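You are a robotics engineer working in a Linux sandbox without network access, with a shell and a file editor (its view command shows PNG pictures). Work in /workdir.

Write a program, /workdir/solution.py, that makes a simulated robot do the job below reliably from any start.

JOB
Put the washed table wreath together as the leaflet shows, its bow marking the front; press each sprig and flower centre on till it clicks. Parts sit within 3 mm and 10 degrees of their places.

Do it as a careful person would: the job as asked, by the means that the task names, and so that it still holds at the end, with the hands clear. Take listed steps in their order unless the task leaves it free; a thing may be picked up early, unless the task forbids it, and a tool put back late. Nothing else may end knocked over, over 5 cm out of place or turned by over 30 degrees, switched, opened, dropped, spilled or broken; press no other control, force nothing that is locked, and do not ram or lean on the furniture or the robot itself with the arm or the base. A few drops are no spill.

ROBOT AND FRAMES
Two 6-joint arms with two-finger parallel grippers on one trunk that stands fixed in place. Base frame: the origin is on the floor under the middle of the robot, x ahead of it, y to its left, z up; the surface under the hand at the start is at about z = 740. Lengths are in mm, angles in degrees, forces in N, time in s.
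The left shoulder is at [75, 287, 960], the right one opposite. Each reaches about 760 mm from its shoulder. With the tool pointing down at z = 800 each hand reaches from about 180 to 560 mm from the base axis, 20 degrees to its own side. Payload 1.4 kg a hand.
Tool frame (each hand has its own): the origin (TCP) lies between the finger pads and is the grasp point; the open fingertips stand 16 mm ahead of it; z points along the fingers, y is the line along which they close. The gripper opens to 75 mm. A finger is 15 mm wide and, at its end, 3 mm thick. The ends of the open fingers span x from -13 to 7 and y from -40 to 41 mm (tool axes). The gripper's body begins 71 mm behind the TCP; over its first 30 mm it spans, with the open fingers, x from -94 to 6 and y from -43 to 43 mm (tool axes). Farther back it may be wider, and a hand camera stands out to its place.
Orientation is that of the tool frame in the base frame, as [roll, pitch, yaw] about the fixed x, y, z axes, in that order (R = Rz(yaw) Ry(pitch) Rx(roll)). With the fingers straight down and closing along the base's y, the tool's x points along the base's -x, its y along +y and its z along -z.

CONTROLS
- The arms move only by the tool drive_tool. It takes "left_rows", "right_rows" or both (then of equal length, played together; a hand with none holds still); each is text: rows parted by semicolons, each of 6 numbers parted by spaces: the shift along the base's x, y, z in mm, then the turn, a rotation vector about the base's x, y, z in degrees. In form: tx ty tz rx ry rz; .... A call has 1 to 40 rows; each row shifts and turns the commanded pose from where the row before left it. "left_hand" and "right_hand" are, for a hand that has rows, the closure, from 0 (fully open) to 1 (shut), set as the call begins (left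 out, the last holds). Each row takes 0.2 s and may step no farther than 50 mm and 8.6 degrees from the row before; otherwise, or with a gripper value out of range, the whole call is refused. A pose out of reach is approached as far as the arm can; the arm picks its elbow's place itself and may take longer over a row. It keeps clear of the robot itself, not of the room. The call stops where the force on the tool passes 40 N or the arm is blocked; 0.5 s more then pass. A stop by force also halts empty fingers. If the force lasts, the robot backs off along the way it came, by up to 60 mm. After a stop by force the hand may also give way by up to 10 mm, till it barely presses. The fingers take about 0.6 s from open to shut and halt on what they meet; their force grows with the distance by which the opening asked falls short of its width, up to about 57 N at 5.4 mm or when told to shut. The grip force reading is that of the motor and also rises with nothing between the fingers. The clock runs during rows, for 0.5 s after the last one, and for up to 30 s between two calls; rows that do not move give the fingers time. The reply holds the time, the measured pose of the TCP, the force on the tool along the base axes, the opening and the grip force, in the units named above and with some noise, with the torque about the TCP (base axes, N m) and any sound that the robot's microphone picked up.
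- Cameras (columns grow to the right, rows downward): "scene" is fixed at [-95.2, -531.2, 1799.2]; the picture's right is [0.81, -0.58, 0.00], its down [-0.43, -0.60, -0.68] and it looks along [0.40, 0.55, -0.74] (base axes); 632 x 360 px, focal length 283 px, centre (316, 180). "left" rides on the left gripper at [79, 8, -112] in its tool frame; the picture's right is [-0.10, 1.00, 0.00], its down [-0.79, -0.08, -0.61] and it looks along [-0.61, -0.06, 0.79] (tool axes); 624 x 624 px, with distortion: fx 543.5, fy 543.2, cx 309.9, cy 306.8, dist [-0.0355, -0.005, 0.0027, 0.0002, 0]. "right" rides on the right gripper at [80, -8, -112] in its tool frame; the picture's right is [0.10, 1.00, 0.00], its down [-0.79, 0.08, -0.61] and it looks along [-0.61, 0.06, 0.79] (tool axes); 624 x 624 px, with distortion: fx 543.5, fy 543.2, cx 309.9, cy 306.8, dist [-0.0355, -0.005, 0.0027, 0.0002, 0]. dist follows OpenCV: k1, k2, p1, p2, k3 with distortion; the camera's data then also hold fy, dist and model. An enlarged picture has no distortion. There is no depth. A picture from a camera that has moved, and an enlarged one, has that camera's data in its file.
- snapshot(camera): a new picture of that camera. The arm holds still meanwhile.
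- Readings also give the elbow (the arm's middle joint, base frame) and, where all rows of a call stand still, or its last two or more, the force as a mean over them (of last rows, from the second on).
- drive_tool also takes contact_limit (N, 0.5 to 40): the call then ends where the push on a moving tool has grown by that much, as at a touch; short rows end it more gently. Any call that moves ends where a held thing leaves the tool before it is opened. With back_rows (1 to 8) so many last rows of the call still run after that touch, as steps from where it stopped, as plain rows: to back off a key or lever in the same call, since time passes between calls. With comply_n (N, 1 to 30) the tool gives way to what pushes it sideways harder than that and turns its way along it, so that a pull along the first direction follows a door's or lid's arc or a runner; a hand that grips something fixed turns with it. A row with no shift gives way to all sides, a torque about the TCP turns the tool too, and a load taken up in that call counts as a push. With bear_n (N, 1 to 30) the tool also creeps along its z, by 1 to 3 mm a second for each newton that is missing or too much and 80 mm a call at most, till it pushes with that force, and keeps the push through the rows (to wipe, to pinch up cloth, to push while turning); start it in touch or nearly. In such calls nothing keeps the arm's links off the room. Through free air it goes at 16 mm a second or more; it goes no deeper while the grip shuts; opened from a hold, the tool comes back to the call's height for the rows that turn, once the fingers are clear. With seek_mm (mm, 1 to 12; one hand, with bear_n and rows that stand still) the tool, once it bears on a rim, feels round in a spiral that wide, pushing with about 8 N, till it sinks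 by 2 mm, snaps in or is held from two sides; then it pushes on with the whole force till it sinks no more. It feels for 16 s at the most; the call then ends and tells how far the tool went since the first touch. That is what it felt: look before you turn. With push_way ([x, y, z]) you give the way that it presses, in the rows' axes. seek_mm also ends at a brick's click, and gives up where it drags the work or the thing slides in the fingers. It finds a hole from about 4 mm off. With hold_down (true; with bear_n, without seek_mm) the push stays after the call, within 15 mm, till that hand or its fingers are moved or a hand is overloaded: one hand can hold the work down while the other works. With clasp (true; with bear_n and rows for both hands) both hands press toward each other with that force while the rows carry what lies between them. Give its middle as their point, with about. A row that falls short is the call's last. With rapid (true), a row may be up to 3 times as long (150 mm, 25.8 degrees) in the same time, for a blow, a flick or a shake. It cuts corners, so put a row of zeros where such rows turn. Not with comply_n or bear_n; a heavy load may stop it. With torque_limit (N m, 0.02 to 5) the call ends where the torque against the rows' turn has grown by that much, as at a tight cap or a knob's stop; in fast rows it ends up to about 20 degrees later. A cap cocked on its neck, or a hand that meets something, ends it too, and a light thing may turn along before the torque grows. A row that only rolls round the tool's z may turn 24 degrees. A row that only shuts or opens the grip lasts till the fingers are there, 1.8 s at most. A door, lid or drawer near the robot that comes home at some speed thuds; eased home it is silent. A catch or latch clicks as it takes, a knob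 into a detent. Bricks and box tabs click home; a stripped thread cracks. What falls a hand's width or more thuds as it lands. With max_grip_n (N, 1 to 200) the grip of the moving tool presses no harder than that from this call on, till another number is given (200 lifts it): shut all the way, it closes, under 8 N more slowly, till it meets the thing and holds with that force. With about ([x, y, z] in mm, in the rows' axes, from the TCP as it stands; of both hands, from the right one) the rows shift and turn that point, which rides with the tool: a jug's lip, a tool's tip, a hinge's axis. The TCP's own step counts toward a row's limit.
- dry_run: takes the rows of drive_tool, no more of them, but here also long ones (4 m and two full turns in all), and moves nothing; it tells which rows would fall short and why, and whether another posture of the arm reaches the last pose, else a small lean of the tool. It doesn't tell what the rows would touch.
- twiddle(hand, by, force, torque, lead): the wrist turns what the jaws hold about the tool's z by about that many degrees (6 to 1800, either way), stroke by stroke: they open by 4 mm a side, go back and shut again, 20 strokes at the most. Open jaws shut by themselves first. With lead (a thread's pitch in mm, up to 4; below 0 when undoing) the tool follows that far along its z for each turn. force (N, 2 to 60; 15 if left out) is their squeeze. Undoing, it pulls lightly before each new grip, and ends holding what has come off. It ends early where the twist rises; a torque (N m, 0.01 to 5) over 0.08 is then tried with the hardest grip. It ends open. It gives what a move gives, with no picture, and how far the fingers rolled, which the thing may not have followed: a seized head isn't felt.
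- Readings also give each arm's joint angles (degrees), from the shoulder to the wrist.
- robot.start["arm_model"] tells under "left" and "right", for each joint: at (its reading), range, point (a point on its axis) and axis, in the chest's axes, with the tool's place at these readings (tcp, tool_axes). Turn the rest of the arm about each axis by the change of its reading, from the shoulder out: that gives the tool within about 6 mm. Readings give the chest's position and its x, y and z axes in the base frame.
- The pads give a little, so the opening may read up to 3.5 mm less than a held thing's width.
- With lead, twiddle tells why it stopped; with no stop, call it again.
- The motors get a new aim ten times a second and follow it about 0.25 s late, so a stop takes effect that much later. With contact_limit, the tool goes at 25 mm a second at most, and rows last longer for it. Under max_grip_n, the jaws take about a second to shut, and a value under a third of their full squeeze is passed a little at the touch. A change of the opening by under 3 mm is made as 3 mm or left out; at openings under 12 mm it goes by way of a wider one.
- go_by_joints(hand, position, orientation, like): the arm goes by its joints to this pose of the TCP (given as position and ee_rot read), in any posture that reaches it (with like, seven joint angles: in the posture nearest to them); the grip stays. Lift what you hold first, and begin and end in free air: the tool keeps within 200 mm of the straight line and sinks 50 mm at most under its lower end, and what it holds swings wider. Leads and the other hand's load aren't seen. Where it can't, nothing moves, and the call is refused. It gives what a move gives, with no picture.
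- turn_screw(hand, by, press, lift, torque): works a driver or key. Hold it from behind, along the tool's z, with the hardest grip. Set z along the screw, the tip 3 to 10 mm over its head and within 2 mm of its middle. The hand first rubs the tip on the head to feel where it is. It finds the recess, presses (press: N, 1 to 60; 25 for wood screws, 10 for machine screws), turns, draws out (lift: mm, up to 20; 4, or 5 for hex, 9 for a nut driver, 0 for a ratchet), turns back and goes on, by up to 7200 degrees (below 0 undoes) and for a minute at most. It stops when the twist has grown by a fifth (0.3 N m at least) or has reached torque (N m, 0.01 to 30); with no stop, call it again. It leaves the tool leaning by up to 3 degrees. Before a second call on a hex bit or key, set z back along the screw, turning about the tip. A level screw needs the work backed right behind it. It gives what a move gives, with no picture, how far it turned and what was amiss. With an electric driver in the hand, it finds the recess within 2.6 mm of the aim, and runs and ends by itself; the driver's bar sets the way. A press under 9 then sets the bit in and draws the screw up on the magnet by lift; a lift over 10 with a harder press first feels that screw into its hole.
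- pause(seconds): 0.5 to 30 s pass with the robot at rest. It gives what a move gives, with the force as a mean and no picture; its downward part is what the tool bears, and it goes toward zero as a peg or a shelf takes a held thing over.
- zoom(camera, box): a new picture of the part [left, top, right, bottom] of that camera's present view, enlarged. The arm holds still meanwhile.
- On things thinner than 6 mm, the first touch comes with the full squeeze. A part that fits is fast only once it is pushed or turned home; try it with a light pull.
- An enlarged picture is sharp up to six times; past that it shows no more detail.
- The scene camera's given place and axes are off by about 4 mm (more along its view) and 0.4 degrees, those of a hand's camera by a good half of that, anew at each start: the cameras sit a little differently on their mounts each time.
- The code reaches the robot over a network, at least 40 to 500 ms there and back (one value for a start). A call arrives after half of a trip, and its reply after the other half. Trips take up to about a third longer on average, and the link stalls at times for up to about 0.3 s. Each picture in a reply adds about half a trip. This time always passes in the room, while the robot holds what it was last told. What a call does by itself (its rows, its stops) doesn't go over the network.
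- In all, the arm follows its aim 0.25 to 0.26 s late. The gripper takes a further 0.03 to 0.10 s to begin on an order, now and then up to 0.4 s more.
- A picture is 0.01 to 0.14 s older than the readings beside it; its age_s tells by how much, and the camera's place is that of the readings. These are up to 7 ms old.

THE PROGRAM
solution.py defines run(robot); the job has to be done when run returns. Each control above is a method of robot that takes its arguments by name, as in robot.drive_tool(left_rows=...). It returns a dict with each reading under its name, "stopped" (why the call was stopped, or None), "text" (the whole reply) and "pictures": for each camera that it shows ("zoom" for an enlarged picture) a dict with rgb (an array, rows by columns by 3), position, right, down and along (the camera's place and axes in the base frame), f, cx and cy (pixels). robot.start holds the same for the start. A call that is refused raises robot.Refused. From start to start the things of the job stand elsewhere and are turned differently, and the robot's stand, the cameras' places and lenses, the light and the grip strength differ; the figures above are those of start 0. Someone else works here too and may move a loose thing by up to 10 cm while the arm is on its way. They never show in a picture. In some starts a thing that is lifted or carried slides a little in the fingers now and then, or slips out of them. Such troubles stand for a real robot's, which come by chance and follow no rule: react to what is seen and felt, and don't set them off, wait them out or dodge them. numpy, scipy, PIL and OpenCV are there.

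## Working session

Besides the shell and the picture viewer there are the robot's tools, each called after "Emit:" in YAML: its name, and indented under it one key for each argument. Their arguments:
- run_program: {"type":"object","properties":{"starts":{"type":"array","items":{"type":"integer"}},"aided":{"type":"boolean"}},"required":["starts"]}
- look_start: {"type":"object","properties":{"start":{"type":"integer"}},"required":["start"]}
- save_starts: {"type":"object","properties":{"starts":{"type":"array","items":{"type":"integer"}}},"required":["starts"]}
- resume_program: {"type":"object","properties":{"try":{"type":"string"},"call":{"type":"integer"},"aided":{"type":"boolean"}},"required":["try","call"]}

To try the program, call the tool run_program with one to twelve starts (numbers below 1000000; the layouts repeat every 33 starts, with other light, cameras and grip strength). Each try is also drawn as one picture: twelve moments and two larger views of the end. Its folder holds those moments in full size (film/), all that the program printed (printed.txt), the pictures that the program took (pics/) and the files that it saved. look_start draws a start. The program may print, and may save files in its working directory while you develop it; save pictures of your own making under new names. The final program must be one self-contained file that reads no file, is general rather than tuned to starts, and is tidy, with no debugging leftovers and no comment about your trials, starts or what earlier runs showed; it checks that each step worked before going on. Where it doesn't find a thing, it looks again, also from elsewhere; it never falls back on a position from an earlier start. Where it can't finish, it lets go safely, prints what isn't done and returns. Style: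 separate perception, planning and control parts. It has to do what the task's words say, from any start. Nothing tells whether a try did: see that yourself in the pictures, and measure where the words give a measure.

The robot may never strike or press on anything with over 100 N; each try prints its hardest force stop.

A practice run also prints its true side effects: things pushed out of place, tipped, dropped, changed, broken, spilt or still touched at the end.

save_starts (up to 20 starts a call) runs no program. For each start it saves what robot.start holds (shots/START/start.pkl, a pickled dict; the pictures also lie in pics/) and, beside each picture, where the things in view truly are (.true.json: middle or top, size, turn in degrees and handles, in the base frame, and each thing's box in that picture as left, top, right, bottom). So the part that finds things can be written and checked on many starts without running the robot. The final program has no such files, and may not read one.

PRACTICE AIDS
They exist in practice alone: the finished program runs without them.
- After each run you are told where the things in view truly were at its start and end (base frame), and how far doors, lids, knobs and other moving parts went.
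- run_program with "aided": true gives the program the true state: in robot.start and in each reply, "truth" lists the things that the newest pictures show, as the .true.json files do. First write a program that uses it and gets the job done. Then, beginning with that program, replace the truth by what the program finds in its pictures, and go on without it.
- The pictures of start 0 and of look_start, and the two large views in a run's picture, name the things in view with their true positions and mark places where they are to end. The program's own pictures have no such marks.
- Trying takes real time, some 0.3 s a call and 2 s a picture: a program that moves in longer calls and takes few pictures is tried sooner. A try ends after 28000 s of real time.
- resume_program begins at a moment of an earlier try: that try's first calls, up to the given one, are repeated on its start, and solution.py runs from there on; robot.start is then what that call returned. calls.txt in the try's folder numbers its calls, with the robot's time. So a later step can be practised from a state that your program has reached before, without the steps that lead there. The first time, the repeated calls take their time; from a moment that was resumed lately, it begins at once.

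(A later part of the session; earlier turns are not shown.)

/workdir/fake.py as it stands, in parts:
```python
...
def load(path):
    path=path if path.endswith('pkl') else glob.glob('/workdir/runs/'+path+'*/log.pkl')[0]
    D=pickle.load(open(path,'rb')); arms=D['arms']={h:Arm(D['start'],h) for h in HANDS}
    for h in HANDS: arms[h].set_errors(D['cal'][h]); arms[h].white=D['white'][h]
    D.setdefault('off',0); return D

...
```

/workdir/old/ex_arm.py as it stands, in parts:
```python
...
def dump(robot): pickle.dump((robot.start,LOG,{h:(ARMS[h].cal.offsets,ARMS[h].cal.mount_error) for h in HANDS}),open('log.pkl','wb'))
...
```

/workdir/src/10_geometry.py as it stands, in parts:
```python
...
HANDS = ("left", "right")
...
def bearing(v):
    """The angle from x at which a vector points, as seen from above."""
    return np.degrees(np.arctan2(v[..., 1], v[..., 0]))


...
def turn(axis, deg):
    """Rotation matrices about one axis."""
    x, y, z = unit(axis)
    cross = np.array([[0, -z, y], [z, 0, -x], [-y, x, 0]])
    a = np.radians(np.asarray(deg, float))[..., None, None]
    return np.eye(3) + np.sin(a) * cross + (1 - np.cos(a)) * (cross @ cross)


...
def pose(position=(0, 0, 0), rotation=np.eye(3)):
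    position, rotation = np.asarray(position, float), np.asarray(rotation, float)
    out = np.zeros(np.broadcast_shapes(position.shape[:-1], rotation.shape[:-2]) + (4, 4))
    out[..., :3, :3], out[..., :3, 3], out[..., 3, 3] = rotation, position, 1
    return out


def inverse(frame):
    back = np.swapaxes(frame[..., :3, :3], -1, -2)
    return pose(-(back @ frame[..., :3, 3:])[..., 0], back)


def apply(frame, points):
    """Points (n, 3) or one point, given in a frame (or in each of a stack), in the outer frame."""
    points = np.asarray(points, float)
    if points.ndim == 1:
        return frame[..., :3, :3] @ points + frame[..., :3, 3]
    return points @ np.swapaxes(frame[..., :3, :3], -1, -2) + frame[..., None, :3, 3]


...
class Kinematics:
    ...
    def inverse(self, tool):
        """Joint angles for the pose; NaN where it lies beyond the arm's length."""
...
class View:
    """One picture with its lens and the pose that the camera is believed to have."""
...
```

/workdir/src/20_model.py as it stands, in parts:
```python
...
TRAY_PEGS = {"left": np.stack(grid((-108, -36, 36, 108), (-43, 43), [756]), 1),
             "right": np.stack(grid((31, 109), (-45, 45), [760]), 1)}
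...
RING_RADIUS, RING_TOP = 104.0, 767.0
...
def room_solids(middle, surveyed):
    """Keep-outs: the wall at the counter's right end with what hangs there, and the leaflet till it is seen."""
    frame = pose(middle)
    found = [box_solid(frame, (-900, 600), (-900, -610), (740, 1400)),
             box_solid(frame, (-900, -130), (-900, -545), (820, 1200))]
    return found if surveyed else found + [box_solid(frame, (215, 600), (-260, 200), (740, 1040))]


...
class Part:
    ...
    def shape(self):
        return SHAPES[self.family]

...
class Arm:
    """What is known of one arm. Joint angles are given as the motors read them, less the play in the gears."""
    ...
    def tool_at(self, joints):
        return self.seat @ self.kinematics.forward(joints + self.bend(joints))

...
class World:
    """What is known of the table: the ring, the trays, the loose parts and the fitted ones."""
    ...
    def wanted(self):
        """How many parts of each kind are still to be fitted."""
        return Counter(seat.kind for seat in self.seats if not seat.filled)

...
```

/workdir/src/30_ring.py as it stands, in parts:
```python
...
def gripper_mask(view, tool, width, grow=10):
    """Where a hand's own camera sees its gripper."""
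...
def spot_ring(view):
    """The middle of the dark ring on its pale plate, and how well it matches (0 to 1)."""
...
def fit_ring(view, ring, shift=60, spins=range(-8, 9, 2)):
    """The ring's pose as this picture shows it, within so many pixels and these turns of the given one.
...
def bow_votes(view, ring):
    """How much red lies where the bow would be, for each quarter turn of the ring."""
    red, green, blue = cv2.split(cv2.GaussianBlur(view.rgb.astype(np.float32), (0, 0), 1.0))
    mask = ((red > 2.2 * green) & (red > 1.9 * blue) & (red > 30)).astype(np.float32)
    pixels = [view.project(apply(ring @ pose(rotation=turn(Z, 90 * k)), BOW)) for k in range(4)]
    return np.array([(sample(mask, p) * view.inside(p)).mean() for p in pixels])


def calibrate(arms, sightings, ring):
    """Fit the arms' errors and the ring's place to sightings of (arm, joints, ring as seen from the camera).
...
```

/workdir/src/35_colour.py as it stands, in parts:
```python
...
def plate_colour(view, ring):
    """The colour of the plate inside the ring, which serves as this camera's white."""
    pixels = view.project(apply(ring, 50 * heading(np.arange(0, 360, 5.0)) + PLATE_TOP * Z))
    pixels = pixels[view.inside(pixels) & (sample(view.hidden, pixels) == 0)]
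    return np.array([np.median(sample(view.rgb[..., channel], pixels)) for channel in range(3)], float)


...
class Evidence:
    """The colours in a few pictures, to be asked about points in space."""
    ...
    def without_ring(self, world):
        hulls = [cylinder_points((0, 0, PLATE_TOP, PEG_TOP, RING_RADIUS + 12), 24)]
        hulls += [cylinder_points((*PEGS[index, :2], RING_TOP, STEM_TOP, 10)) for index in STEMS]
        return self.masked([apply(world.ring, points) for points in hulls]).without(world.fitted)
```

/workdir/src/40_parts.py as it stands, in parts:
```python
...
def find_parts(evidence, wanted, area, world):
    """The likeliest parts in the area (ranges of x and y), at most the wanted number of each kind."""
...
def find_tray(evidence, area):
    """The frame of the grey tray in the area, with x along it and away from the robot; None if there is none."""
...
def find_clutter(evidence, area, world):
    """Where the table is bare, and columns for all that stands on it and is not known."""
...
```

```bash
cd /workdir && cat runs/025_start26/printed.txt runs/025_start31/printed.txt | cut -c1-300 | head; tail -25 runs/025_start26/calls.txt | tr '\n' ' '; echo; tail -25 runs/025_start31/calls.txt | tr '\n' ' '; python3 -c "
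import cv2,numpy as np
ims=[cv2.imread(f) for f in ['runs/025_start26/film/11_1821s.png']+sorted(__import__('glob').glob('runs/025_start31/film/*'))[-1:]+sorted(__import__('glob').glob('runs/025_start32/film/*'))[-1:]]
print([i.shape for i in ims])
cv2.imwrite('/tmp/m1.png',np.vstack([cv2.resize(i,(900,int(900*i.shape[0]/i.shape[1]))) for i in ims]))"
```

```text
Stopped: no way found to bring a flower centre to its place.
Not done: 1 x flower centre not fitted.
Stopped: no way found to bring a flower centre to its place.
Not done: 1 x flower centre not fitted.
771 1773.7 s drive_tool 772 1776.0 s drive_tool 773 1777.5 s drive_tool 774 1778.7 s drive_tool 775 1780.0 s drive_tool 776 1782.3 s drive_tool 777 1783.8 s drive_tool 778 1785.0 s drive_tool 779 1786.1 s drive_tool 780 1788.5 s drive_tool 781 1789.9 s drive_tool 782 1790.1 s snapshot 783 1791.6 s drive_tool 784 1793.5 s drive_tool 785 1793.7 s snapshot 786 1795.4 s drive_tool 787 1797.8 s drive_tool 788 1799.1 s drive_tool 789 1800.2 s drive_tool 790 1802.2 s drive_tool 791 1803.6 s drive_tool 792 1805.9 s drive_tool 793 1807.6 s drive_tool 794 1808.9 s drive_tool 795 1820.9 s drive_tool 
713 1572.2 s zoom 714 1576.3 s drive_tool 715 1576.5 s zoom 716 1580.4 s drive_tool 717 1583.5 s drive_tool 718 1585.8 s drive_tool 719 1587.2 s drive_tool 720 1588.3 s drive_tool 721 1589.3 s drive_tool 722 1591.6 s drive_tool 723 1593.2 s drive_tool 724 1593.4 s snapshot 725 1598.2 s drive_tool 726 1599.4 s drive_tool 727 1602.7 s drive_tool 728 1602.8 s snapshot 729 1604.4 s drive_tool 730 1606.7 s drive_tool 731 1607.9 s drive_tool 732 1609.0 s drive_tool 733 1610.5 s drive_tool 734 1612.1 s drive_tool 735 1613.9 s drive_tool 736 1615.1 s drive_tool 737 1625.4 s drive_tool [(400, 640, 3), (400, 640, 3), (400, 640, 3)]
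```

View /tmp/m1.png

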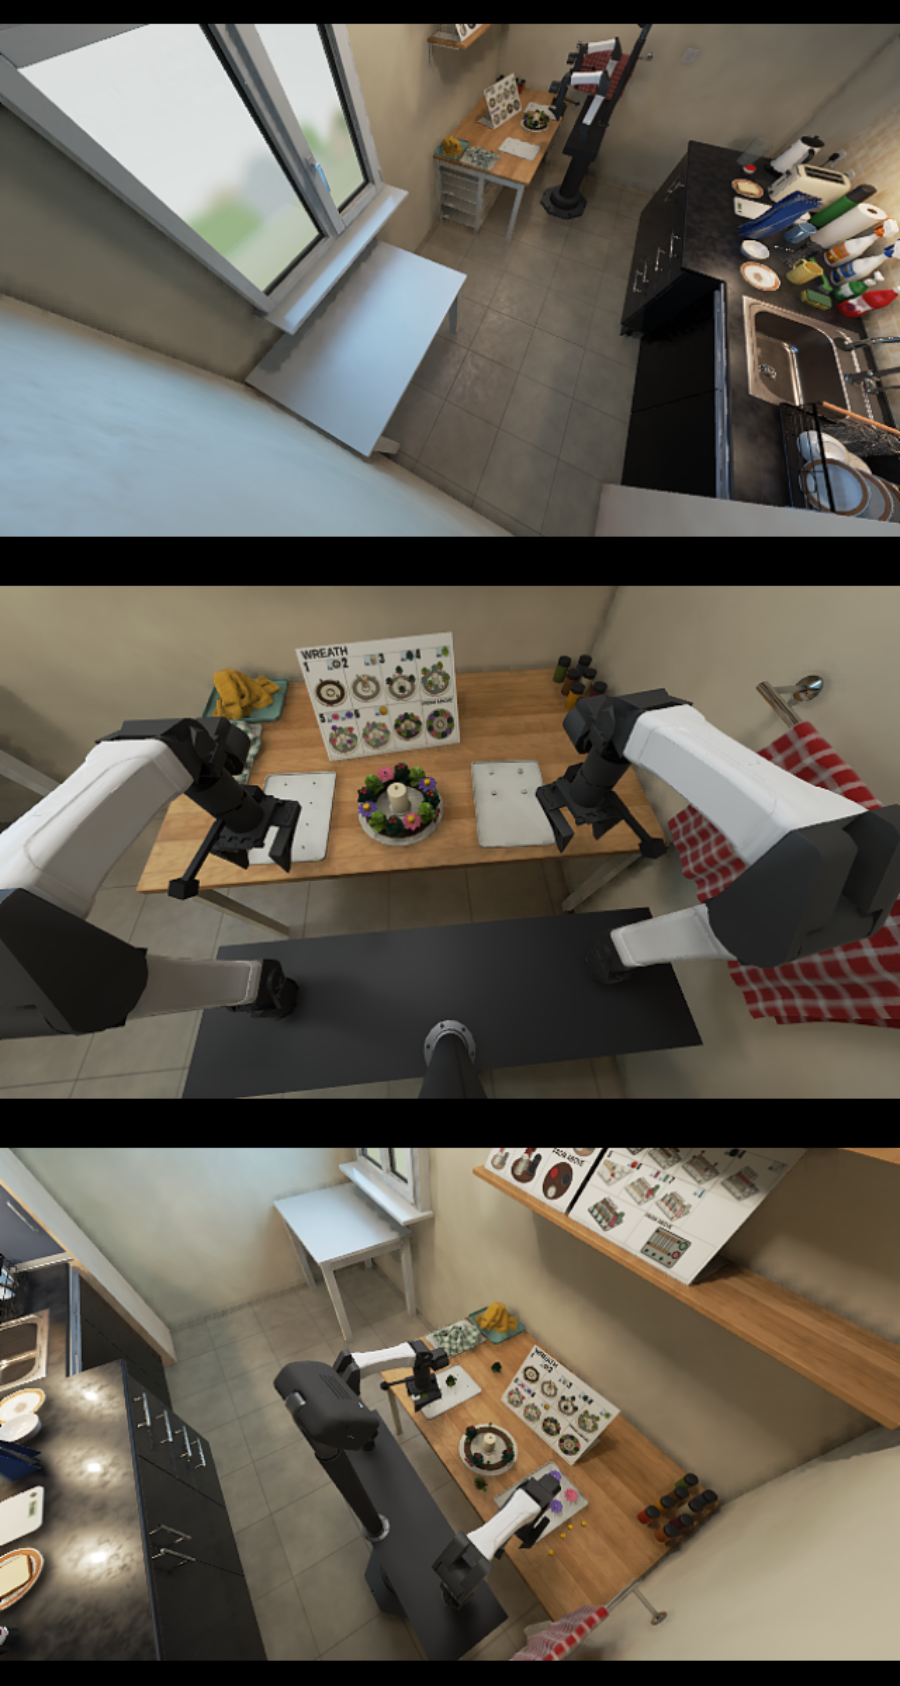

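```bash
cd /workdir && ls runs/025_start31/pics | head -12 | tr '\n' ' '; cat runs/025_start31/pics/001*.json | head -c 700; echo; grep -n snapshot runs/025_start31/calls.txt | head -40 | tr '\n' ' '; ls shots | tr '\n' ' '; cat src/30_ring.py | sed -n 1,200p
```

```text
000_left.json 000_left.png 000_right.json 000_right.png 000_scene.json 000_scene.png 005_left.json 005_left.png 009_left.json 009_left.png 012_left.json 012_left.png 
4:4 10.1 s snapshot 7:7 17.8 s snapshot 9:9 21.1 s snapshot 11:11 27.1 s snapshot 13:13 31.0 s snapshot 15:15 34.7 s snapshot 17:17 43.8 s snapshot 19:19 48.1 s snapshot 22:22 57.0 s snapshot 24:24 61.8 s snapshot 26:26 65.3 s snapshot 28:28 68.9 s snapshot 31:31 79.3 s snapshot 33:33 82.7 s snapshot 35:35 86.2 s snapshot 38:38 95.1 s snapshot 40:40 99.6 s snapshot 42:42 102.0 s snapshot 44:44 104.7 s snapshot 46:46 113.2 s snapshot 48:48 115.7 s snapshot 50:50 118.6 s snapshot 52:52 122.3 s snapshot 55:55 132.5 s snapshot 57:57 136.4 s snapshot 59:59 139.2 s snapshot 61:61 142.1 s snapshot 63:63 145.2 s snapshot 65:65 150.3 s snapshot 67:67 156.0 s snapshot 69:69 159.5 s snapshot 72:72 185.4 s snapshot 74:74 192.1 s snapshot 81:81 207.1 s snapshot 96:96 238.2 s snapshot 98:98 244.9 s snapshot 101:101 253.1 s snapshot 103:103 259.0 s snapshot 110:110 273.6 s snapshot 123:123 298.4 s snapshot 0 1 10 11 2 3 4 5 6 7 8 9 

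# ======================================================================================
# PERCEPTION: outlines, the ring, and the arms' calibration on it
# ======================================================================================

def fill_hulls(view, point_sets):
    mask = np.zeros(view.rgb.shape[:2], np.uint8)
    for points in point_sets:
        hull = cv2.convexHull(view.project(points).astype(np.float32))
        cv2.fillConvexPoly(mask, np.round(np.clip(hull, -9000, 9000) * 16).astype(np.int32), 1, shift=4)
    return mask


def gripper_mask(view, tool, width, grow=10):
    """Where a hand's own camera sees its gripper."""
    parts = [corners for side in (-1, 1) for corners in finger_corners(width, side)]
    parts.append(np.array([(x, y, z) for x in (-60, 6) for y in (-70, 70) for z in (-95, -68)], float))
    mask = fill_hulls(view, [apply(tool, corners) for corners in parts])
    reach = int(grow * view.focal[0] / 540)
    return cv2.distanceTransform(1 - mask, cv2.DIST_L2, 3) <= reach


def cylinder_outline(view, frame, cylinders, step=2.0):
    """Points (in the frame) on the joint outline of upright cylinders, and its normals in the picture."""
    eye = apply(inverse(frame), view.eye)
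    points, tangents, outwards = [], [], []
    for x, y, low, high, radius in cylinders:
        toward, distance = bearing(eye - [x, y, 0]), np.hypot(eye[0] - x, eye[1] - y)
        half = np.degrees(np.arccos(min(1.0, radius / max(distance, 1e-6))))
        count = int(np.clip(4 * radius / step + 1, 4, 40))
        spread = (np.arange(count) + 0.5) / count
        far, near = toward + half + (360 - 2 * half) * spread, toward - half + 2 * half * spread
        rims = [(far if eye[2] > high else near, high), (near if eye[2] > low else far, low)]
        for angles, level in rims if distance > radius else [(360 * spread, high if eye[2] > high else low)]:
            points.append(radius * heading(angles) + [x, y, level])
            tangents.append(heading(angles + 90))
            outwards.append(heading(angles))
        count = int((high - low) / step)
        for angle in (toward - half, toward + half) if distance > 2 * radius and count else ():
            levels = low + (high - low) * (np.arange(count) + 0.5) / count
            points.append(radius * heading(angle) + [x, y, 0] + levels[:, None] * Z)
            tangents.append(np.tile(Z, (count, 1)))
            outwards.append(np.tile(heading(angle), (count, 1)))
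    points, tangents, outwards = map(np.vstack, (points, tangents, outwards))
    pixels = view.project(apply(frame, points))
    along = view.project(apply(frame, points + 0.1 * tangents)) - pixels
    normals = unit(along[:, ::-1] * [1, -1])
    normals *= np.sign((normals * (view.project(apply(frame, points + 0.1 * outwards)) - pixels)).sum(1))[:, None]
    covered = fill_hulls(view, [apply(frame, cylinder_points(c, 24)) for c in cylinders])
    free = view.inside(pixels, 8) & (sample(covered, pixels + 3 * normals) == 0)
    return points[free], normals[free]


def find_edges(strength, member, pixels, normals, reach, least, blur=1.0):
    """Along each normal, where the strength falls most on leaving the member mask."""
    steps = np.arange(-reach - 2 * blur, reach + 2.01 * blur, 0.5 * blur)
    line = pixels[:, None] + steps[None, :, None] * normals[:, None]
    values, inside = sample(strength, line), sample(member, line) > 0.5
    fall, steps = values[:, :-4] - values[:, 4:], steps[2:-2]
    usable = fall * (inside[:, :-4] | np.c_[inside[:, :2], inside[:, :-6]])
    best = np.clip((usable * np.exp(-0.5 * (steps / (1.2 * reach))**2)).argmax(1), 1, len(steps) - 2)
    rows = np.arange(len(pixels))
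    before, at, after = fall[rows, best - 1], fall[rows, best], fall[rows, best + 1]
    fine = np.clip(0.5 * (before - after) / np.minimum(before - 2 * at + after, -1e-6), -1, 1) * 0.5 * blur
    return pixels + (steps[best] + fine)[:, None] * normals, usable[rows, best] > least


def peg_colour(view):
    """How much greener than red each pixel is, and which pixels have the pegs' green."""
    red, green, blue = cv2.split(cv2.GaussianBlur(view.rgb.astype(np.float32), (0, 0), 0.7))
    return green - red, ((green > 1.15 * red + 3) & (green > 1.3 * blue + 3)).astype(np.float32)


def fit_cylinders(view, frame, cylinders, colour, reaches, slack):
    """The frame moved till the cylinders' outline lies on the coloured edges; slack is how far each
    of its six freedoms may be off. Also gives the number and the share of the outline's points that matched."""
    strength, member = colour
    pivot = pose(np.mean([(c[0], c[1], c[3]) for c in cylinders], axis=0))
    start, change = frame @ pivot, np.zeros(6)
    for reach in reaches:
        points, normals = cylinder_outline(view, frame, cylinders)
        if len(points) < 6:
            return frame, 0, 0.0
        edges, found = find_edges(strength, member, view.project(apply(frame, points)), normals, reach, 5.0)
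        if found.sum() < 6:
            return frame, 0, 0.0
        points, normals, edges = points[found], normals[found], edges[found]

        def misfit(six):
            moved = nudged(start, six * slack) @ inverse(pivot)
            across = ((view.project(apply(moved, points)) - edges) * normals).sum(1)
            return np.r_[np.sign(across) * np.sqrt(np.log1p((4 * across / reach)**2)), six]
        change = least_squares(misfit, change, method="lm").x
        frame = nudged(start, change * slack) @ inverse(pivot)
    close = np.abs(((view.project(apply(frame, points)) - edges) * normals).sum(1)) < 0.4 * reaches[-1]
    return frame, close.sum(), close.sum() / len(found)


def top_down(view, cells):
    """The picture laid flat on a lattice: the cells' pixels, and their colours."""
    pixels = view.project(cells).astype(np.float32)
    pixels[((cells - view.eye) @ view.pose[:3, 2]) < 20] = -99
    return pixels, cv2.remap(view.rgb, pixels, None, cv2.INTER_LINEAR)


def spot_ring(view):
    """The middle of the dark ring on its pale plate, and how well it matches (0 to 1)."""
    cell = 3.0
    cells = level_cells(((100, 800), (-400, 500)), cell, 757.0)
    pixels, flat = top_down(view, cells)
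    seen = view.inside(pixels) & (sample(view.hidden.astype(np.uint8), pixels) == 0)
    pale = np.log(flat[..., 2].astype(np.float32) + 12)
    span = np.arange(-42, 43) * cell
    radius = np.hypot(span[:, None], span[None])
    bright = ((radius > 36) & (radius < 64)) | ((radius > 110) & (radius < 118)) | (radius < 22)
    dark = (radius > 76) & (radius < 100)

    def total(image, kernel):
        return cv2.filter2D((image * seen).astype(np.float32), -1, kernel.astype(np.float32),
                            borderType=cv2.BORDER_CONSTANT)
    counts = [np.maximum(total(np.ones_like(pale), k), 1) for k in (bright, dark)]
    means = [total(pale, k) / n for k, n in zip((bright, dark), counts)]
    spread = sum(total(pale**2, k) / n - m**2 for k, n, m in zip((bright, dark), counts, means)) / 2
    gap = np.maximum(means[0] - means[1], 0) / 2
    shown = np.minimum(counts[0] / bright.sum(), counts[1] / dark.sum())
    score = gap**2 / (gap**2 + spread + 0.01) * np.minimum(1, shown / 0.55)
    best = np.unravel_index(score.argmax(), score.shape)
    return cells[best] * [1, 1, 0], float(score[best])


def match_pegs(view, ring, colour, shift, spins):
    """Coarse search: the ring's pose that lays most of the pegs on green, and not the spaces between them."""
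    points = np.array([(x, y, (low + high) / 2) for x, y, low, high, _ in ALL_PEGS])
    probes = np.vstack([points, PEGS @ turn(Z, 15).T + RING_TOP * Z])
    distance = cv2.distanceTransform((colour[1] == 0).astype(np.uint8), cv2.DIST_L2, 3)
    steps = np.arange(-shift, shift + 1, 3)
    offsets = np.stack(np.meshgrid(steps, steps), -1).reshape(-1, 2)
    toward = unit(view.eye - apply(ring, RING_TOP * Z))
    best = (np.inf,)
    for spin, nearer in product(spins, (-12, 0, 12)):
        trial = shifted(ring @ pose(rotation=turn(Z, spin)), nearer * toward)
        pixels = np.round(view.project(apply(trial, probes))[None] + offsets[:, None]).astype(int)
        seen = view.inside(pixels)
        pixels = np.clip(pixels, 0, view.size - 1)
        gaps = distance[pixels[..., 1], pixels[..., 0]]
        cost = (np.where(seen, np.minimum(gaps, 12), 9)[:, :len(points)].sum(1)
                + 6 * (seen & (gaps < 1))[:, len(points):].sum(1))
        if cost.min() < best[0]:
            best = (cost.min(), trial, offsets[cost.argmin()])
    _, trial, offset = best
    swing = view.pose @ pose(rotation=from_rotvec(np.degrees([-offset[1], offset[0], 0] / view.focal[0])))
    wanted = view.project(apply(trial, points)) + offset
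    trial = swing @ inverse(view.pose) @ trial @ pose(RING_TOP * Z)

    def misfit(six):
        return np.r_[(view.project(apply(nudged(trial, six), points - RING_TOP * Z)) - wanted).ravel(), 3 * six[3:5]]
    return nudged(trial, least_squares(misfit, np.zeros(6), method="lm").x) @ pose(-RING_TOP * Z)


def fit_ring(view, ring, shift=60, spins=range(-8, 9, 2)):
    """The ring's pose as this picture shows it, within so many pixels and these turns of the given one.
    None if it isn't seen well."""
    colour, slack = peg_colour(view), np.array([30, 30, 30, 8, 8, 8.0])
    ring = match_pegs(view, ring, colour, shift, spins)
    ring, matched, share = fit_cylinders(view, ring, ALL_PEGS, colour, (10, 6, 4, 3, 2.5), slack)
    return ring if share >= 0.5 and matched >= 150 else None


def bow_votes(view, ring):
    """How much red lies where the bow would be, for each quarter turn of the ring."""
    red, green, blue = cv2.split(cv2.GaussianBlur(view.rgb.astype(np.float32), (0, 0), 1.0))
    mask = ((red > 2.2 * green) & (red > 1.9 * blue) & (red > 30)).astype(np.float32)
    pixels = [view.project(apply(ring @ pose(rotation=turn(Z, 90 * k)), BOW)) for k in range(4)]
    return np.array([(sample(mask, p) * view.inside(p)).mean() for p in pixels])


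def calibrate(arms, sightings, ring):
    """Fit the arms' errors and the ring's place to sightings of (arm, joints, ring as seen from the camera).
    Gives the ring, and the widest gap that is left."""
    probes = np.vstack([PEGS[::3] + PEG_TOP * Z, [[0, 0, 860.0]]])
    by_arm = {arm: [sighting[1:] for sighting in sightings if sighting[0] is arm] for arm in arms}
    groups = [(arm, *map(np.array, zip(*own))) for arm, own in by_arm.items() if own]

    def unpack(values):
        for arm, own in zip(arms, values[:34].reshape(2, 17)):
            arm.set_errors(own)
        return ring @ pose([values[34], values[35], 0], turn(Z, values[36]))

    def gaps(values):
        placed = apply(unpack(values), probes)
        return np.concatenate([apply(arm.tool_at(joints) @ arm.mount @ seen, probes) - placed
                               for arm, joints, seen in groups])

    expected = np.r_[Arm.USUAL_ERRORS, Arm.USUAL_ERRORS, 100, 100, 30]
    values = least_squares(lambda values: np.r_[gaps(values).ravel() / 0.6, values / expected], np.zeros(37),
                           loss="soft_l1", f_scale=2.0).x
    return unpack(values), norm(gaps(values)).max()cat: 'runs/025_start31/pics/001*.json': No such file or directory
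```

Emit:
save_starts:
  starts: [23,24,25,26,27,28,29,30,31,32]

```text
shots/23: start.pkl, pics/000_scene.true.json, pics/000_right.true.json, pics/000_left.true.json
shots/24: start.pkl, pics/000_scene.true.json, pics/000_right.true.json, pics/000_left.true.json
shots/25: start.pkl, pics/000_scene.true.json, pics/000_right.true.json, pics/000_left.true.json
shots/26: start.pkl, pics/000_scene.true.json, pics/000_right.true.json, pics/000_left.true.json
shots/27: start.pkl, pics/000_scene.true.json, pics/000_right.true.json, pics/000_left.true.json
shots/28: start.pkl, pics/000_scene.true.json, pics/000_right.true.json, pics/000_left.true.json
shots/29: start.pkl, pics/000_scene.true.json, pics/000_right.true.json, pics/000_left.true.json
shots/30: start.pkl, pics/000_scene.true.json, pics/000_right.true.json, pics/000_left.true.json
shots/31: start.pkl, pics/000_scene.true.json, pics/000_right.true.json, pics/000_left.true.json
shots/32: start.pkl, pics/000_scene.true.json, pics/000_right.true.json, pics/000_left.true.json
```

```bash
cd /workdir && cat runs/025_start31/pics/005_left.json | tr -d ' \n' | head -c 600; echo; cat > /tmp/rb.py <<'E'
"""Rebuild a world from the pictures of an unaided run: rb.py RUN START"""
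exec(open('/workdir/fake.py').read())
import json,os
def rebuild(run,s):
    start=pickle.load(open(f'/workdir/shots/{s}/start.pkl','rb'))
    arms=[Arm(start,h) for h in HANDS]; A=dict(zip(HANDS,arms))
    files=sorted(glob.glob(f'/workdir/runs/{run}_start{s}/pics/*.png'),key=lambda f:int(os.path.basename(f).split('_')[0]))
    files=[f for f in files if not os.path.basename(f).startswith('000') and os.path.basename(f).split('_')[1][:-4] in HANDS]
    def view(f):
        p=json.load(open(f[:-4]+'.json')); p['rgb']=cv2.imread(f)[...,::-1].copy(); v=View(p); a=A[os.path.basename(f).split('_')[1][:-4]]
        v.arm,v.joints=a,a.kinematics.inverse(v.stated@inverse(a.stated_mount)); v.pose=a.tool_at(v.joints)@a.mount; v.hidden=gripper_mask(v,a.tool_at(v.joints),75); return v
    k=0; ring=None
    while ring is None:
        v=view(files[k]); k+=1; m,sc=spot_ring(v); ring=fit_ring(v,pose(m),30,range(0,90,3)) if sc>.4 else None
    ring=pose(apply(ring,RING_TOP*Z)*[1,1,0],turn(Z,bearing(ring[:3,0])))
    si=[]; votes=np.zeros(4)
    for a in arms:
        wh=[]
        for _ in range(7):
            v=view(files[k])
            if v.arm is not a: break
            k+=1; seen=fit_ring(v,ring)
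            if seen is None: seen=fit_ring(v,ring,100,range(-12,13,3))
            if seen is not None: si.append((a,v.joints,inverse(v.pose)@seen)); votes+=bow_votes(v,seen); wh.append(plate_colour(v,seen)); ring,gap=calibrate(arms,si,ring)
        a.white=np.median(wh,0)
    W=World(); W.ring=ring@pose(rotation=turn(Z,90*votes.argmax())); W.middle=W.ring[:3,3]; x,y,_=W.middle
    views=[]
    for a,(low,high) in zip(arms,((y+130,y+580),(y-580,y-130))):
        own=[]
        while len(own)<8 and view(files[k]).arm is a: own.append(view(files[k])); k+=1
        t=find_tray(Evidence(own),((x-200,x+400),(low,high))); views+=own
        if t is not None: W.trays.append(t); W.tray_pegs.extend(apply(t,TRAY_PEGS[a.hand]))
    ev,area=Evidence(views),((x-200,x+400),(y-580,y+580))
    W.loose=find_parts(ev.without_ring(W),W.wanted(),area,W); W.bare,W.clutter=find_clutter(ev,area,W); W.room=room_solids(W.middle,True); W.surveyed=True
    for p in W.loose: p.views=[]
    return W,arms,start,views
if __name__=='__main__':
    _se=Arm.set_errors
    def se(self,v): _se(self,v); self.errors=v
    Arm.set_errors=se
    out=pickle.load(open('/workdir/worlds2.pkl','rb')) if os.path.exists('/workdir/worlds2.pkl') else {}
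    for s in map(int,sys.argv[2:]):
        W,arms,start,_=rebuild(sys.argv[1],s)
        print(s,W.ring[:2,3],round(bearing(W.ring[:3,0])),[t[:2,3] for t in W.trays],dict(Counter(p.kind for p in W.loose)),len(W.bare),len(W.clutter),flush=True)
        out[s]=dict(ring=W.ring,trays=W.trays,pegs=W.tray_pegs,bare=W.bare,clutter=[(c.low,c.high) for c in W.clutter],loose=[(p.kind,p.frame) for p in W.loose],start={k:v for k,v in start.items() if k!='pictures'}|{'pictures':{h:dict(start['pictures'][h],rgb=start['pictures'][h]['rgb'][:2,:2]) for h in HANDS}},cal={a.hand:a.errors for a in arms})
    pickle.dump(out,open('/workdir/worlds2.pkl','wb'))
E
time python3 /tmp/rb.py 025 26 31 32; cat src/40_parts.py | sed -n 1,290p
```

```text
{"position":[331.7,105.7,1146.6],"right":[-0.8954,0.3299,-0.2994],"down":[0.2981,0.943,0.1475],"along":[0.3309,0.0428,-0.9427],"f":543.5,"cx":309.9,"cy":306.8,"fy":543.2,"dist":[-0.0355,-0.005,0.0027,0.0002,0],"model":"radial","age_s":0.029}
26 [491.7  35.4] 178 [array([499.4, 433.1]), array([ 494.3, -219.9])] {'candle': 1, 'berry': 4, 'leaf': 4, 'purple': 2, 'pink': 2, 'centre': 4} 3542 190
31 [532.2  86.6] -112 [array([542.7, 389.6]), array([ 534. , -231.4])] {'candle': 1, 'berry': 4, 'leaf': 4, 'purple': 2, 'pink': 2, 'centre': 4} 3491 265
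32 [481.2  78.2] -174 [array([492.4, 438.5]), array([ 514.4, -208.7])] {'candle': 1, 'berry': 4, 'leaf': 4, 'purple': 2, 'pink': 2, 'centre': 4} 3412 234


# ======================================================================================
# PERCEPTION: the loose parts, the trays, and what else stands on the table
# ======================================================================================

FOLIAGE = hoops((19, 15), (24, 6), (28, 17), (37, 17), (40, 6), (46, 14), (54, 8))
TUBE = hoops((2, 4.5), (8, 4.5), count=5)
PETALS = hoops((4, 12), (4, 18), (4, 22), count=12)
OWN_COLOURS = {"leaf": ("leaf", "tube"), "berry": ("dark", "red"), "pink": ("pink",), "purple": ("purple",),
               "centre": ("yellow",), "candle": ("amber", "yellow", "wood")}

# What each part looks like: points in its frame, their colours, and their weight.
LOOKS = {
    "leaf": [(FOLIAGE, OWN_COLOURS["leaf"], 0.8), (hoops((66, 8)), OWN_COLOURS["leaf"], -0.05)],
    "berry": [(FOLIAGE, OWN_COLOURS["berry"], 0.8), (hoops((56, 5)), ("red",), 0.2)],
    "pink": [(PETALS, ("pink",), 1.0), (hoops((4, 30), count=12), ("pink",), -0.4)],
    "purple": [(PETALS, ("purple",), 1.0), (hoops((4, 30), count=12), ("purple",), -0.4)],
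    "centre": [(hoops((2, 7), (8, 8), (14, 7)), ("yellow",), 1.1),
               (hoops((4, 20), count=12), VISIBLE, -0.6), (hoops((4, 20), count=12), GROUND, 0.6)],
    "candle": [(hoops((96, 2), (101, 2), count=4), OWN_COLOURS["candle"], 0.7),
               (hoops((90, 17), (90, 22), count=10), PALE, 0.25),
               (hoops((90, 15), count=10), OWN_COLOURS["candle"], -0.8),
               (hoops((25, 18), (50, 18), (75, 18)), ("cream",), 0.3)],
}

# How each part can rest: the tilt of its axis, and the height of its middle over the floor.
RESTS = {"sprig": ((0, 30.5), (90, 15.5)), "flower": ((0, 14.0), (0, 4.0)),
         "centre": ((0, 8.0),), "candle": ((0, 53.5),)}


def resting_frames(family, values):
    """Frames from rows of: the middle's x, y and z, the axis' bearing, and its tilt."""
    rotation = turn(Z, values[..., 3]) @ turn(Y, values[..., 4])
    return pose(values[..., :3] - rotation[..., 2] * SHAPES[family][-1][1] / 2, rotation)


def likeness(evidence, kind, frames):
    """How well a part in each of these frames would explain the pictures (up to about 1)."""
    total = sum(weight * evidence.mean_share(apply(frames, points), names) for points, names, weight in LOOKS[kind])
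    if FAMILY[kind] == "sprig":
        total += np.where(frames[:, 2, 2] > 0.7, 0.08, 0.35 * evidence.mean_share(apply(frames, TUBE), ("tube",)))
    return total


def climb(score, start, spread, rounds=7, count=70, lean=False):
    """The values near the start that score best, and their score. They are found by sampling ever more
    narrowly or, with lean, along the ridge that shows."""
    rng, best, spread = np.random.default_rng(0), np.array(start, float), np.diag(np.array(spread, float))
    for _ in range(rounds):
        steps = rng.normal(size=(count // 2, len(best))) @ spread
        trials = best + np.vstack([steps, -steps, 0 * best])
        good = trials[np.argsort(score(trials))[-count // 9:]]
        if lean:
            spread = np.linalg.cholesky(0.3 * spread.T @ spread + 0.7 * (good - best).T @ (good - best) / len(good)).T
        else:
            spread = 0.72 * spread
        best = good.mean(0)
    return best, float(score(best[None])[0])


class SprigMatch:
    """The likeness of a sprig in given frames, made keener: its crown's outline has to take in the
    whole patch of its colours and no ground, and the tube of one that lies has to stick out."""

    SIDES = heading(np.arange(0.0, 360, 15))[:, :2].T
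    NECK = np.array([(side * aside, height) for aside, height in ((3.5, 3), (3.5, 9), (10, 9), (10, 12.5), (3, -4))
                     for side in (-1, 1)])
    UPRIGHT_BONUS = 0.15

    def __init__(self, evidence, kind):
        worths = np.float32([1.0 if name in OWN_COLOURS[kind] else -0.5 * (name in GROUND) for name in COLOURS])
        worths[CODE["tube"]] = 0.2
        self.evidence, self.kind = evidence, kind
        self.sums = [np.cumsum(cv2.GaussianBlur(worths[labels], (0, 0), 1.5), 1) for labels in evidence.labels]

    def covered(self, view, sums, frames):
        """The worth of all that lies within the crown's outline, in square millimetres."""
        pixels = view.project(apply(frames, CROWN)).astype(np.float32)
        corners = np.take_along_axis(pixels, (pixels @ self.SIDES).argmax(1)[..., None], 1)
        steps = np.repeat((np.roll(corners, -1, 1) - corners) / 4, 4, 1)
        at = corners[:, :1] + np.cumsum(steps, 1) - steps / 2
        rises = steps[..., 1] * ((at[..., 1] > 0) & (at[..., 1] < len(sums) - 1))
        leftward = cv2.remap(sums, at, None, cv2.INTER_LINEAR, borderMode=cv2.BORDER_REPLICATE)
        return (leftward * rises).sum(1) / view.scale(frames[0, :3, 3])**2

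    def neck(self, frames):
        """How much the lower end looks like a bare tube, in the pictures that show it from the side:
        the first four points of the neck are green, and the others are clear of the sprig."""
        total, weights, axes = 0.0, 0.1, frames[:, None, :3, 2]
        for index, view in enumerate(self.evidence.views):
            across = np.cross(axes, unit(frames[:, None, :3, 3] - view.eye))
            points = frames[:, None, :3, 3] + self.NECK[:, :1] * unit(across) + self.NECK[:, 1:] * axes
            pixels = view.project(points).astype(np.float32)
            green, own, seen = (cv2.remap(self.evidence.mask(index, names), pixels, None, cv2.INTER_LINEAR)
                                for names in (OWN_COLOURS["leaf"], OWN_COLOURS[self.kind], VISIBLE))
            weight = norm(across[:, 0])**6 * seen.mean(1)
            total = total + weight * (green[:, :4].mean(1) * (1 - own[:, 4:].mean(1)))**4
            weights = weights + weight
        return total / weights

    def __call__(self, frames):
        crown = sum(self.covered(view, sums, frames) for view, sums in zip(self.evidence.views, self.sums))
        foot = np.where(frames[:, 2, 2] > 0.7, self.UPRIGHT_BONUS, 0.7 * self.neck(frames))
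        return likeness(self.evidence, self.kind, frames) + crown / max(len(self.sums), 1) / 3200 + foot


def matcher_for(evidence, kind):
    """The keenest measure of how well a part of this kind, in given frames, explains the pictures."""
    return SprigMatch(evidence, kind) if FAMILY[kind] == "sprig" else partial(likeness, evidence, kind)


def fit_rests(match, family, near, floor, reach):
    """For the ways in which such a part can rest: frames near this spot that match best, and how well."""
    found, steps = [], np.linspace(-reach, reach, 5)
    for tilt, height in RESTS[family]:
        def score(values):
            stray = ((values[:, 2] - floor - height) / 2.5)**2 + ((values[:, 4] - tilt) / 5)**2
            return match(resting_frames(family, values)) - 0.01 * stray
        starts = []
        for yaws in np.arange(0, 360, 20).reshape(6, 3) if tilt else [[0]]:
            trials = np.stack(grid(near[0] + steps, near[1] + steps, [floor + height], yaws, [tilt]), 1)
            worths = score(trials)
            starts.append((worths.max(), trials[worths.argmax()]))
        for _, start in sorted(starts, key=lambda pair: -pair[0])[:4]:
            values, worth = climb(score, start, (4, 4, 2, 10 * bool(tilt), 3 * bool(tilt)))
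            found.append((resting_frames(family, values), worth))
    return found


def refit(views, part, world, others, reach):
    """The part's frame as the pictures have it, and its likeness; its neighbours are left out of them.
    How it rests is judged by its earlier pictures too."""
    near = [other for other in others + world.fitted if other is not part and norm(other.middle - part.middle) < 120]
    present, earlier = (Evidence(pictures).without(near) for pictures in (views, part.views))
    match, recall = matcher_for(present, part.kind), matcher_for(earlier, part.kind)
    fits = fit_rests(match, part.family, part.middle, world.floor(part.middle), reach)
    frame, _ = max(fits, key=lambda fit: fit[1] + 0.7 * recall(fit[0][None])[0])
    return frame, likeness(present, part.kind, frame[None])[0]


def apart(part, others):
    """Whether the part can lie where it does, given the others."""
    return all(norm(part.middle - other.middle) > 0.85 * (part.radius + other.radius)
               and norm(part.frame[:3, 3] - other.frame[:3, 3]) > 11 for other in others)


def likeliest(worths, count, present):
    """Of the guessed parts with their worths: at most so many that can lie there together and are worth most."""
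    guesses = [part for part in sorted(worths, key=worths.get, reverse=True) if apart(part, present)]

    def completed(chosen):
        for part in guesses:
            chosen += [part] if len(chosen) < count and apart(part, chosen) else []
        return chosen
    choices = [completed([part]) for part in guesses]
    return max(choices, key=lambda chosen: sum(worths[part]**3 for part in chosen), default=[])


def heat_map(evidence, kind, cells):
    """For each cell of the floor, how much it looks as if such a part were there."""
    def share(level, names, size):
        return cv2.blur(evidence.share(cells + level * Z, names), (size, size))
    own = OWN_COLOURS[kind]
    if kind == "candle":
        return share(98, own, 2) * share(90, PALE, 13)**2
    if kind == "centre":
        return share(6, own, 4) * share(0, GROUND, 15)
    return share(10, own, 11) if FAMILY[kind] == "flower" else np.maximum(share(14, own, 9), share(40, own, 9))


def guess_parts(evidence, kind, count, area, world):
    """Parts of this kind that may lie in the area, each with its worth; enough of them to choose so many from."""
    cells, family, worths, peaks = level_cells(area, 3.0, TRAY_Z), FAMILY[kind], {}, 0
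    in_reach = np.hypot(cells[..., 0] - SHOULDER[0], np.abs(cells[..., 1]) - SHOULDER[1]) < REACH
    heat, reach = heat_map(evidence, kind, cells) * in_reach, 18.0 if family == "sprig" else 6.0
    while heat.max() > 0.25 and peaks < 2 * count + 5:
        near = cells[np.unravel_index(heat.argmax(), heat.shape)]
        fits = fit_rests(partial(likeness, evidence, kind), family, near, world.floor(near), reach)
        fits = [(Part(kind, frame), worth) for frame, worth in sorted(fits, key=lambda fit: -fit[1])]
        best, peaks = fits[0][0], peaks + (fits[0][1] > 0.5)
        heat[norm((cells - near)[..., :2]) < best.radius + 6] = 0
        heat[norm((cells - best.middle)[..., :2]) < best.radius + 12] = 0
        for part, worth in (fit for fit in fits if fit[1] > 0.5):
            sightings = evidence.count(apply(part.frame[None], LOOKS[kind][0][0]), VISIBLE)[1].mean()
            worths[part] = worth * min(1, (sightings + 1) / 3)
    return worths


def find_parts(evidence, wanted, area, world):
    """The likeliest parts in the area (ranges of x and y), at most the wanted number of each kind."""
    found = []
    for kind, count in wanted.items():
        kept = likeliest(guess_parts(evidence, kind, count, area, world), count, world.fitted + world.loose)
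        found += kept
        if kind == "candle":
            evidence = evidence.without(kept)
    for part in found + [part for part in found if part.family == "sprig"]:
        views = [view for view in evidence.views if view.inside(view.project(part.middle))]
        part.frame, _ = refit(views, part, world, found + world.loose, 16.0 if part.family == "sprig" else 2.0)
        part.views = views
    return found


def find_wreath(evidence, world):
    """The ring after it has been moved, by its plate, its bow, its pegs and what is on it; None if it isn't seen."""
    filled = [seat for seat in world.seats if seat.filled]
    rounds = ((hoops((PLATE_TOP, 48), (PLATE_TOP, 60), (PLATE_TOP, 114), count=24), 1.0),
              (hoops((RING_TOP, 80), (RING_TOP, 96), (TABLE_Z, 130), count=24), -1.0))
    pegs = [(x, y, level) for x, y, low, high, _ in world.bare_pegs() for level in np.arange(low + 2, high, 4)]
    pegs = np.array(pegs or [RING_TOP * Z])

    def frames(values):
        return pose(values[:, :3], turn(Z, values[:, 3]))

    def plate(values):
        return sum(weight * evidence.mean_share(apply(frames(values), points), PALE) for points, weight in rounds)

    def score(values):
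        rings = frames(values)
        parts = sum(likeness(evidence, seat.kind, seat.frame(rings)) for seat in filled) / max(len(filled), 4)
        bow = evidence.mean_share(apply(rings, BOW), ("red",))
        green = evidence.mean_share(apply(rings, pegs), ("leaf", "tube", "dark"))
        return plate(values) + parts + bow / 2 + green / 2 + rings[:, :3, 0] @ world.ring[:3, 0] / 20
    steps = np.arange(-120, 121, 5.0)
    trials = np.stack(grid(world.ring[0, 3] + steps, world.ring[1, 3] + steps, [0], [0]), 1)
    trials = trials[plate(trials).argmax()] + np.stack(grid((-4, 0, 4), (-4, 0, 4), [0], np.arange(0, 360, 2.5)), 1)
    values, worth = climb(score, trials[score(trials).argmax()], (3, 3, 0, 2))
    return frames(values[None])[0] if worth > 0.8 else None


def looks_empty(views, seat, world):
    """Whether the pictures show the place of the seat's part, and no such part there."""
    points, names, _ = LOOKS[seat.kind][0]
    hits, seen = Evidence(views).count(apply(seat.frame(world.ring)[None], points), names)
    return seen.mean() > 0.3 and hits.sum() < 0.25 * seen.sum()


def rectangle(half, step=12.0):
    """Points along a rectangle's sides, without its corners."""
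    x, y = (np.arange(-size + 18, size - 17, step) for size in half)
    return np.array([(a, side * half[1], 0) for a in x for side in (-1, 1)]
                    + [(side * half[0], b, 0) for b in y for side in (-1, 1)])


def find_tray(evidence, area):
    """The frame of the grey tray in the area, with x along it and away from the robot; None if there is none."""
    def score(values, band):
        frames = pose(values[:, :3], turn(Z, values[:, 3]))
        inner, outer = apply(frames, rectangle(TRAY_HALF - band)), apply(frames, rectangle(TRAY_HALF + band))
        return (evidence.mean_share(inner, PALE) - evidence.mean_share(outer, PALE) / 2
                + evidence.mean_share(outer, ("wood",)) / 2)

    cells = level_cells(area, 6.0, RIM_TOP)
    grey = evidence.share(cells, PALE) - evidence.share(cells, ("wood",))
    trials = []
    for yaw in np.arange(0, 180, 4):
        kernel = np.zeros((71, 71), np.float32)
        for band in (-9, 9):
            spots = np.round(rectangle(TRAY_HALF + band, 5.0) @ turn(Z, yaw).T / 6).astype(int) + 35
            kernel[spots[:, 0], spots[:, 1]] = -np.sign(band)
        fit = cv2.filter2D(grey, -1, kernel / np.abs(kernel).sum(), borderType=cv2.BORDER_CONSTANT)
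        trials.append((fit.max(), np.r_[cells[np.unravel_index(fit.argmax(), fit.shape)], yaw]))
    values = climb(lambda v: score(v, 5.0), max(trials, key=lambda pair: pair[0])[1], (5, 5, 3, 2), 5)[0]
    values, worth = climb(lambda v: score(v, 2.0), values, (2, 2, 2, 0.7), 5)
    return pose(values[:3] * [1, 1, 0], turn(Z, (values[3] + 90) % 180 - 90)) if worth > 0.55 else None


def find_clutter(evidence, area, world):
    """Where the table is bare, and columns for all that stands on it and is not known."""
    cell = 10.0
    cells = level_cells(area, cell, TABLE_Z)
    wood, seen = evidence.count(cells, ("wood",))
    flat, solids = cells.reshape(-1, 3), world.floors()[1:] + world.fixtures() + world.part_solids()
    known = np.min([solid.distance(flat) for solid in solids], 0).reshape(wood.shape) < 30
    foreign = (seen > 0.5) & (wood < 0.25 * seen) & (wood < 0.9) & ~known & (cells[..., 0] > world.ring[0, 3] - 100)
    foreign = cv2.morphologyEx(foreign.astype(np.uint8), cv2.MORPH_OPEN, np.ones((3, 3), np.uint8),
                               borderType=cv2.BORDER_REPLICATE) > 0
    heights = np.zeros(wood.shape)
    for level in np.arange(0.0, 270, 30):
        foreign &= evidence.count(cells + level * Z, ("wood",))[0] < 0.9
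        heights[foreign] = level + 30
    columns = []
    for i, j in np.ndindex(len(cells) // 2, cells.shape[1] // 2):
        height = heights[2 * i:2 * i + 2, 2 * j:2 * j + 2].max()
        if height:
            columns.append(Solid(pose(cells[2 * i, 2 * j] + [5, 5, height / 2]), (10, 10, height / 2)))
    return flat[((wood > 0.8 * seen) & (seen > 0.9)).ravel()], columns
real	1m6.178s
user	1m4.572s
sys	0m1.683s
```

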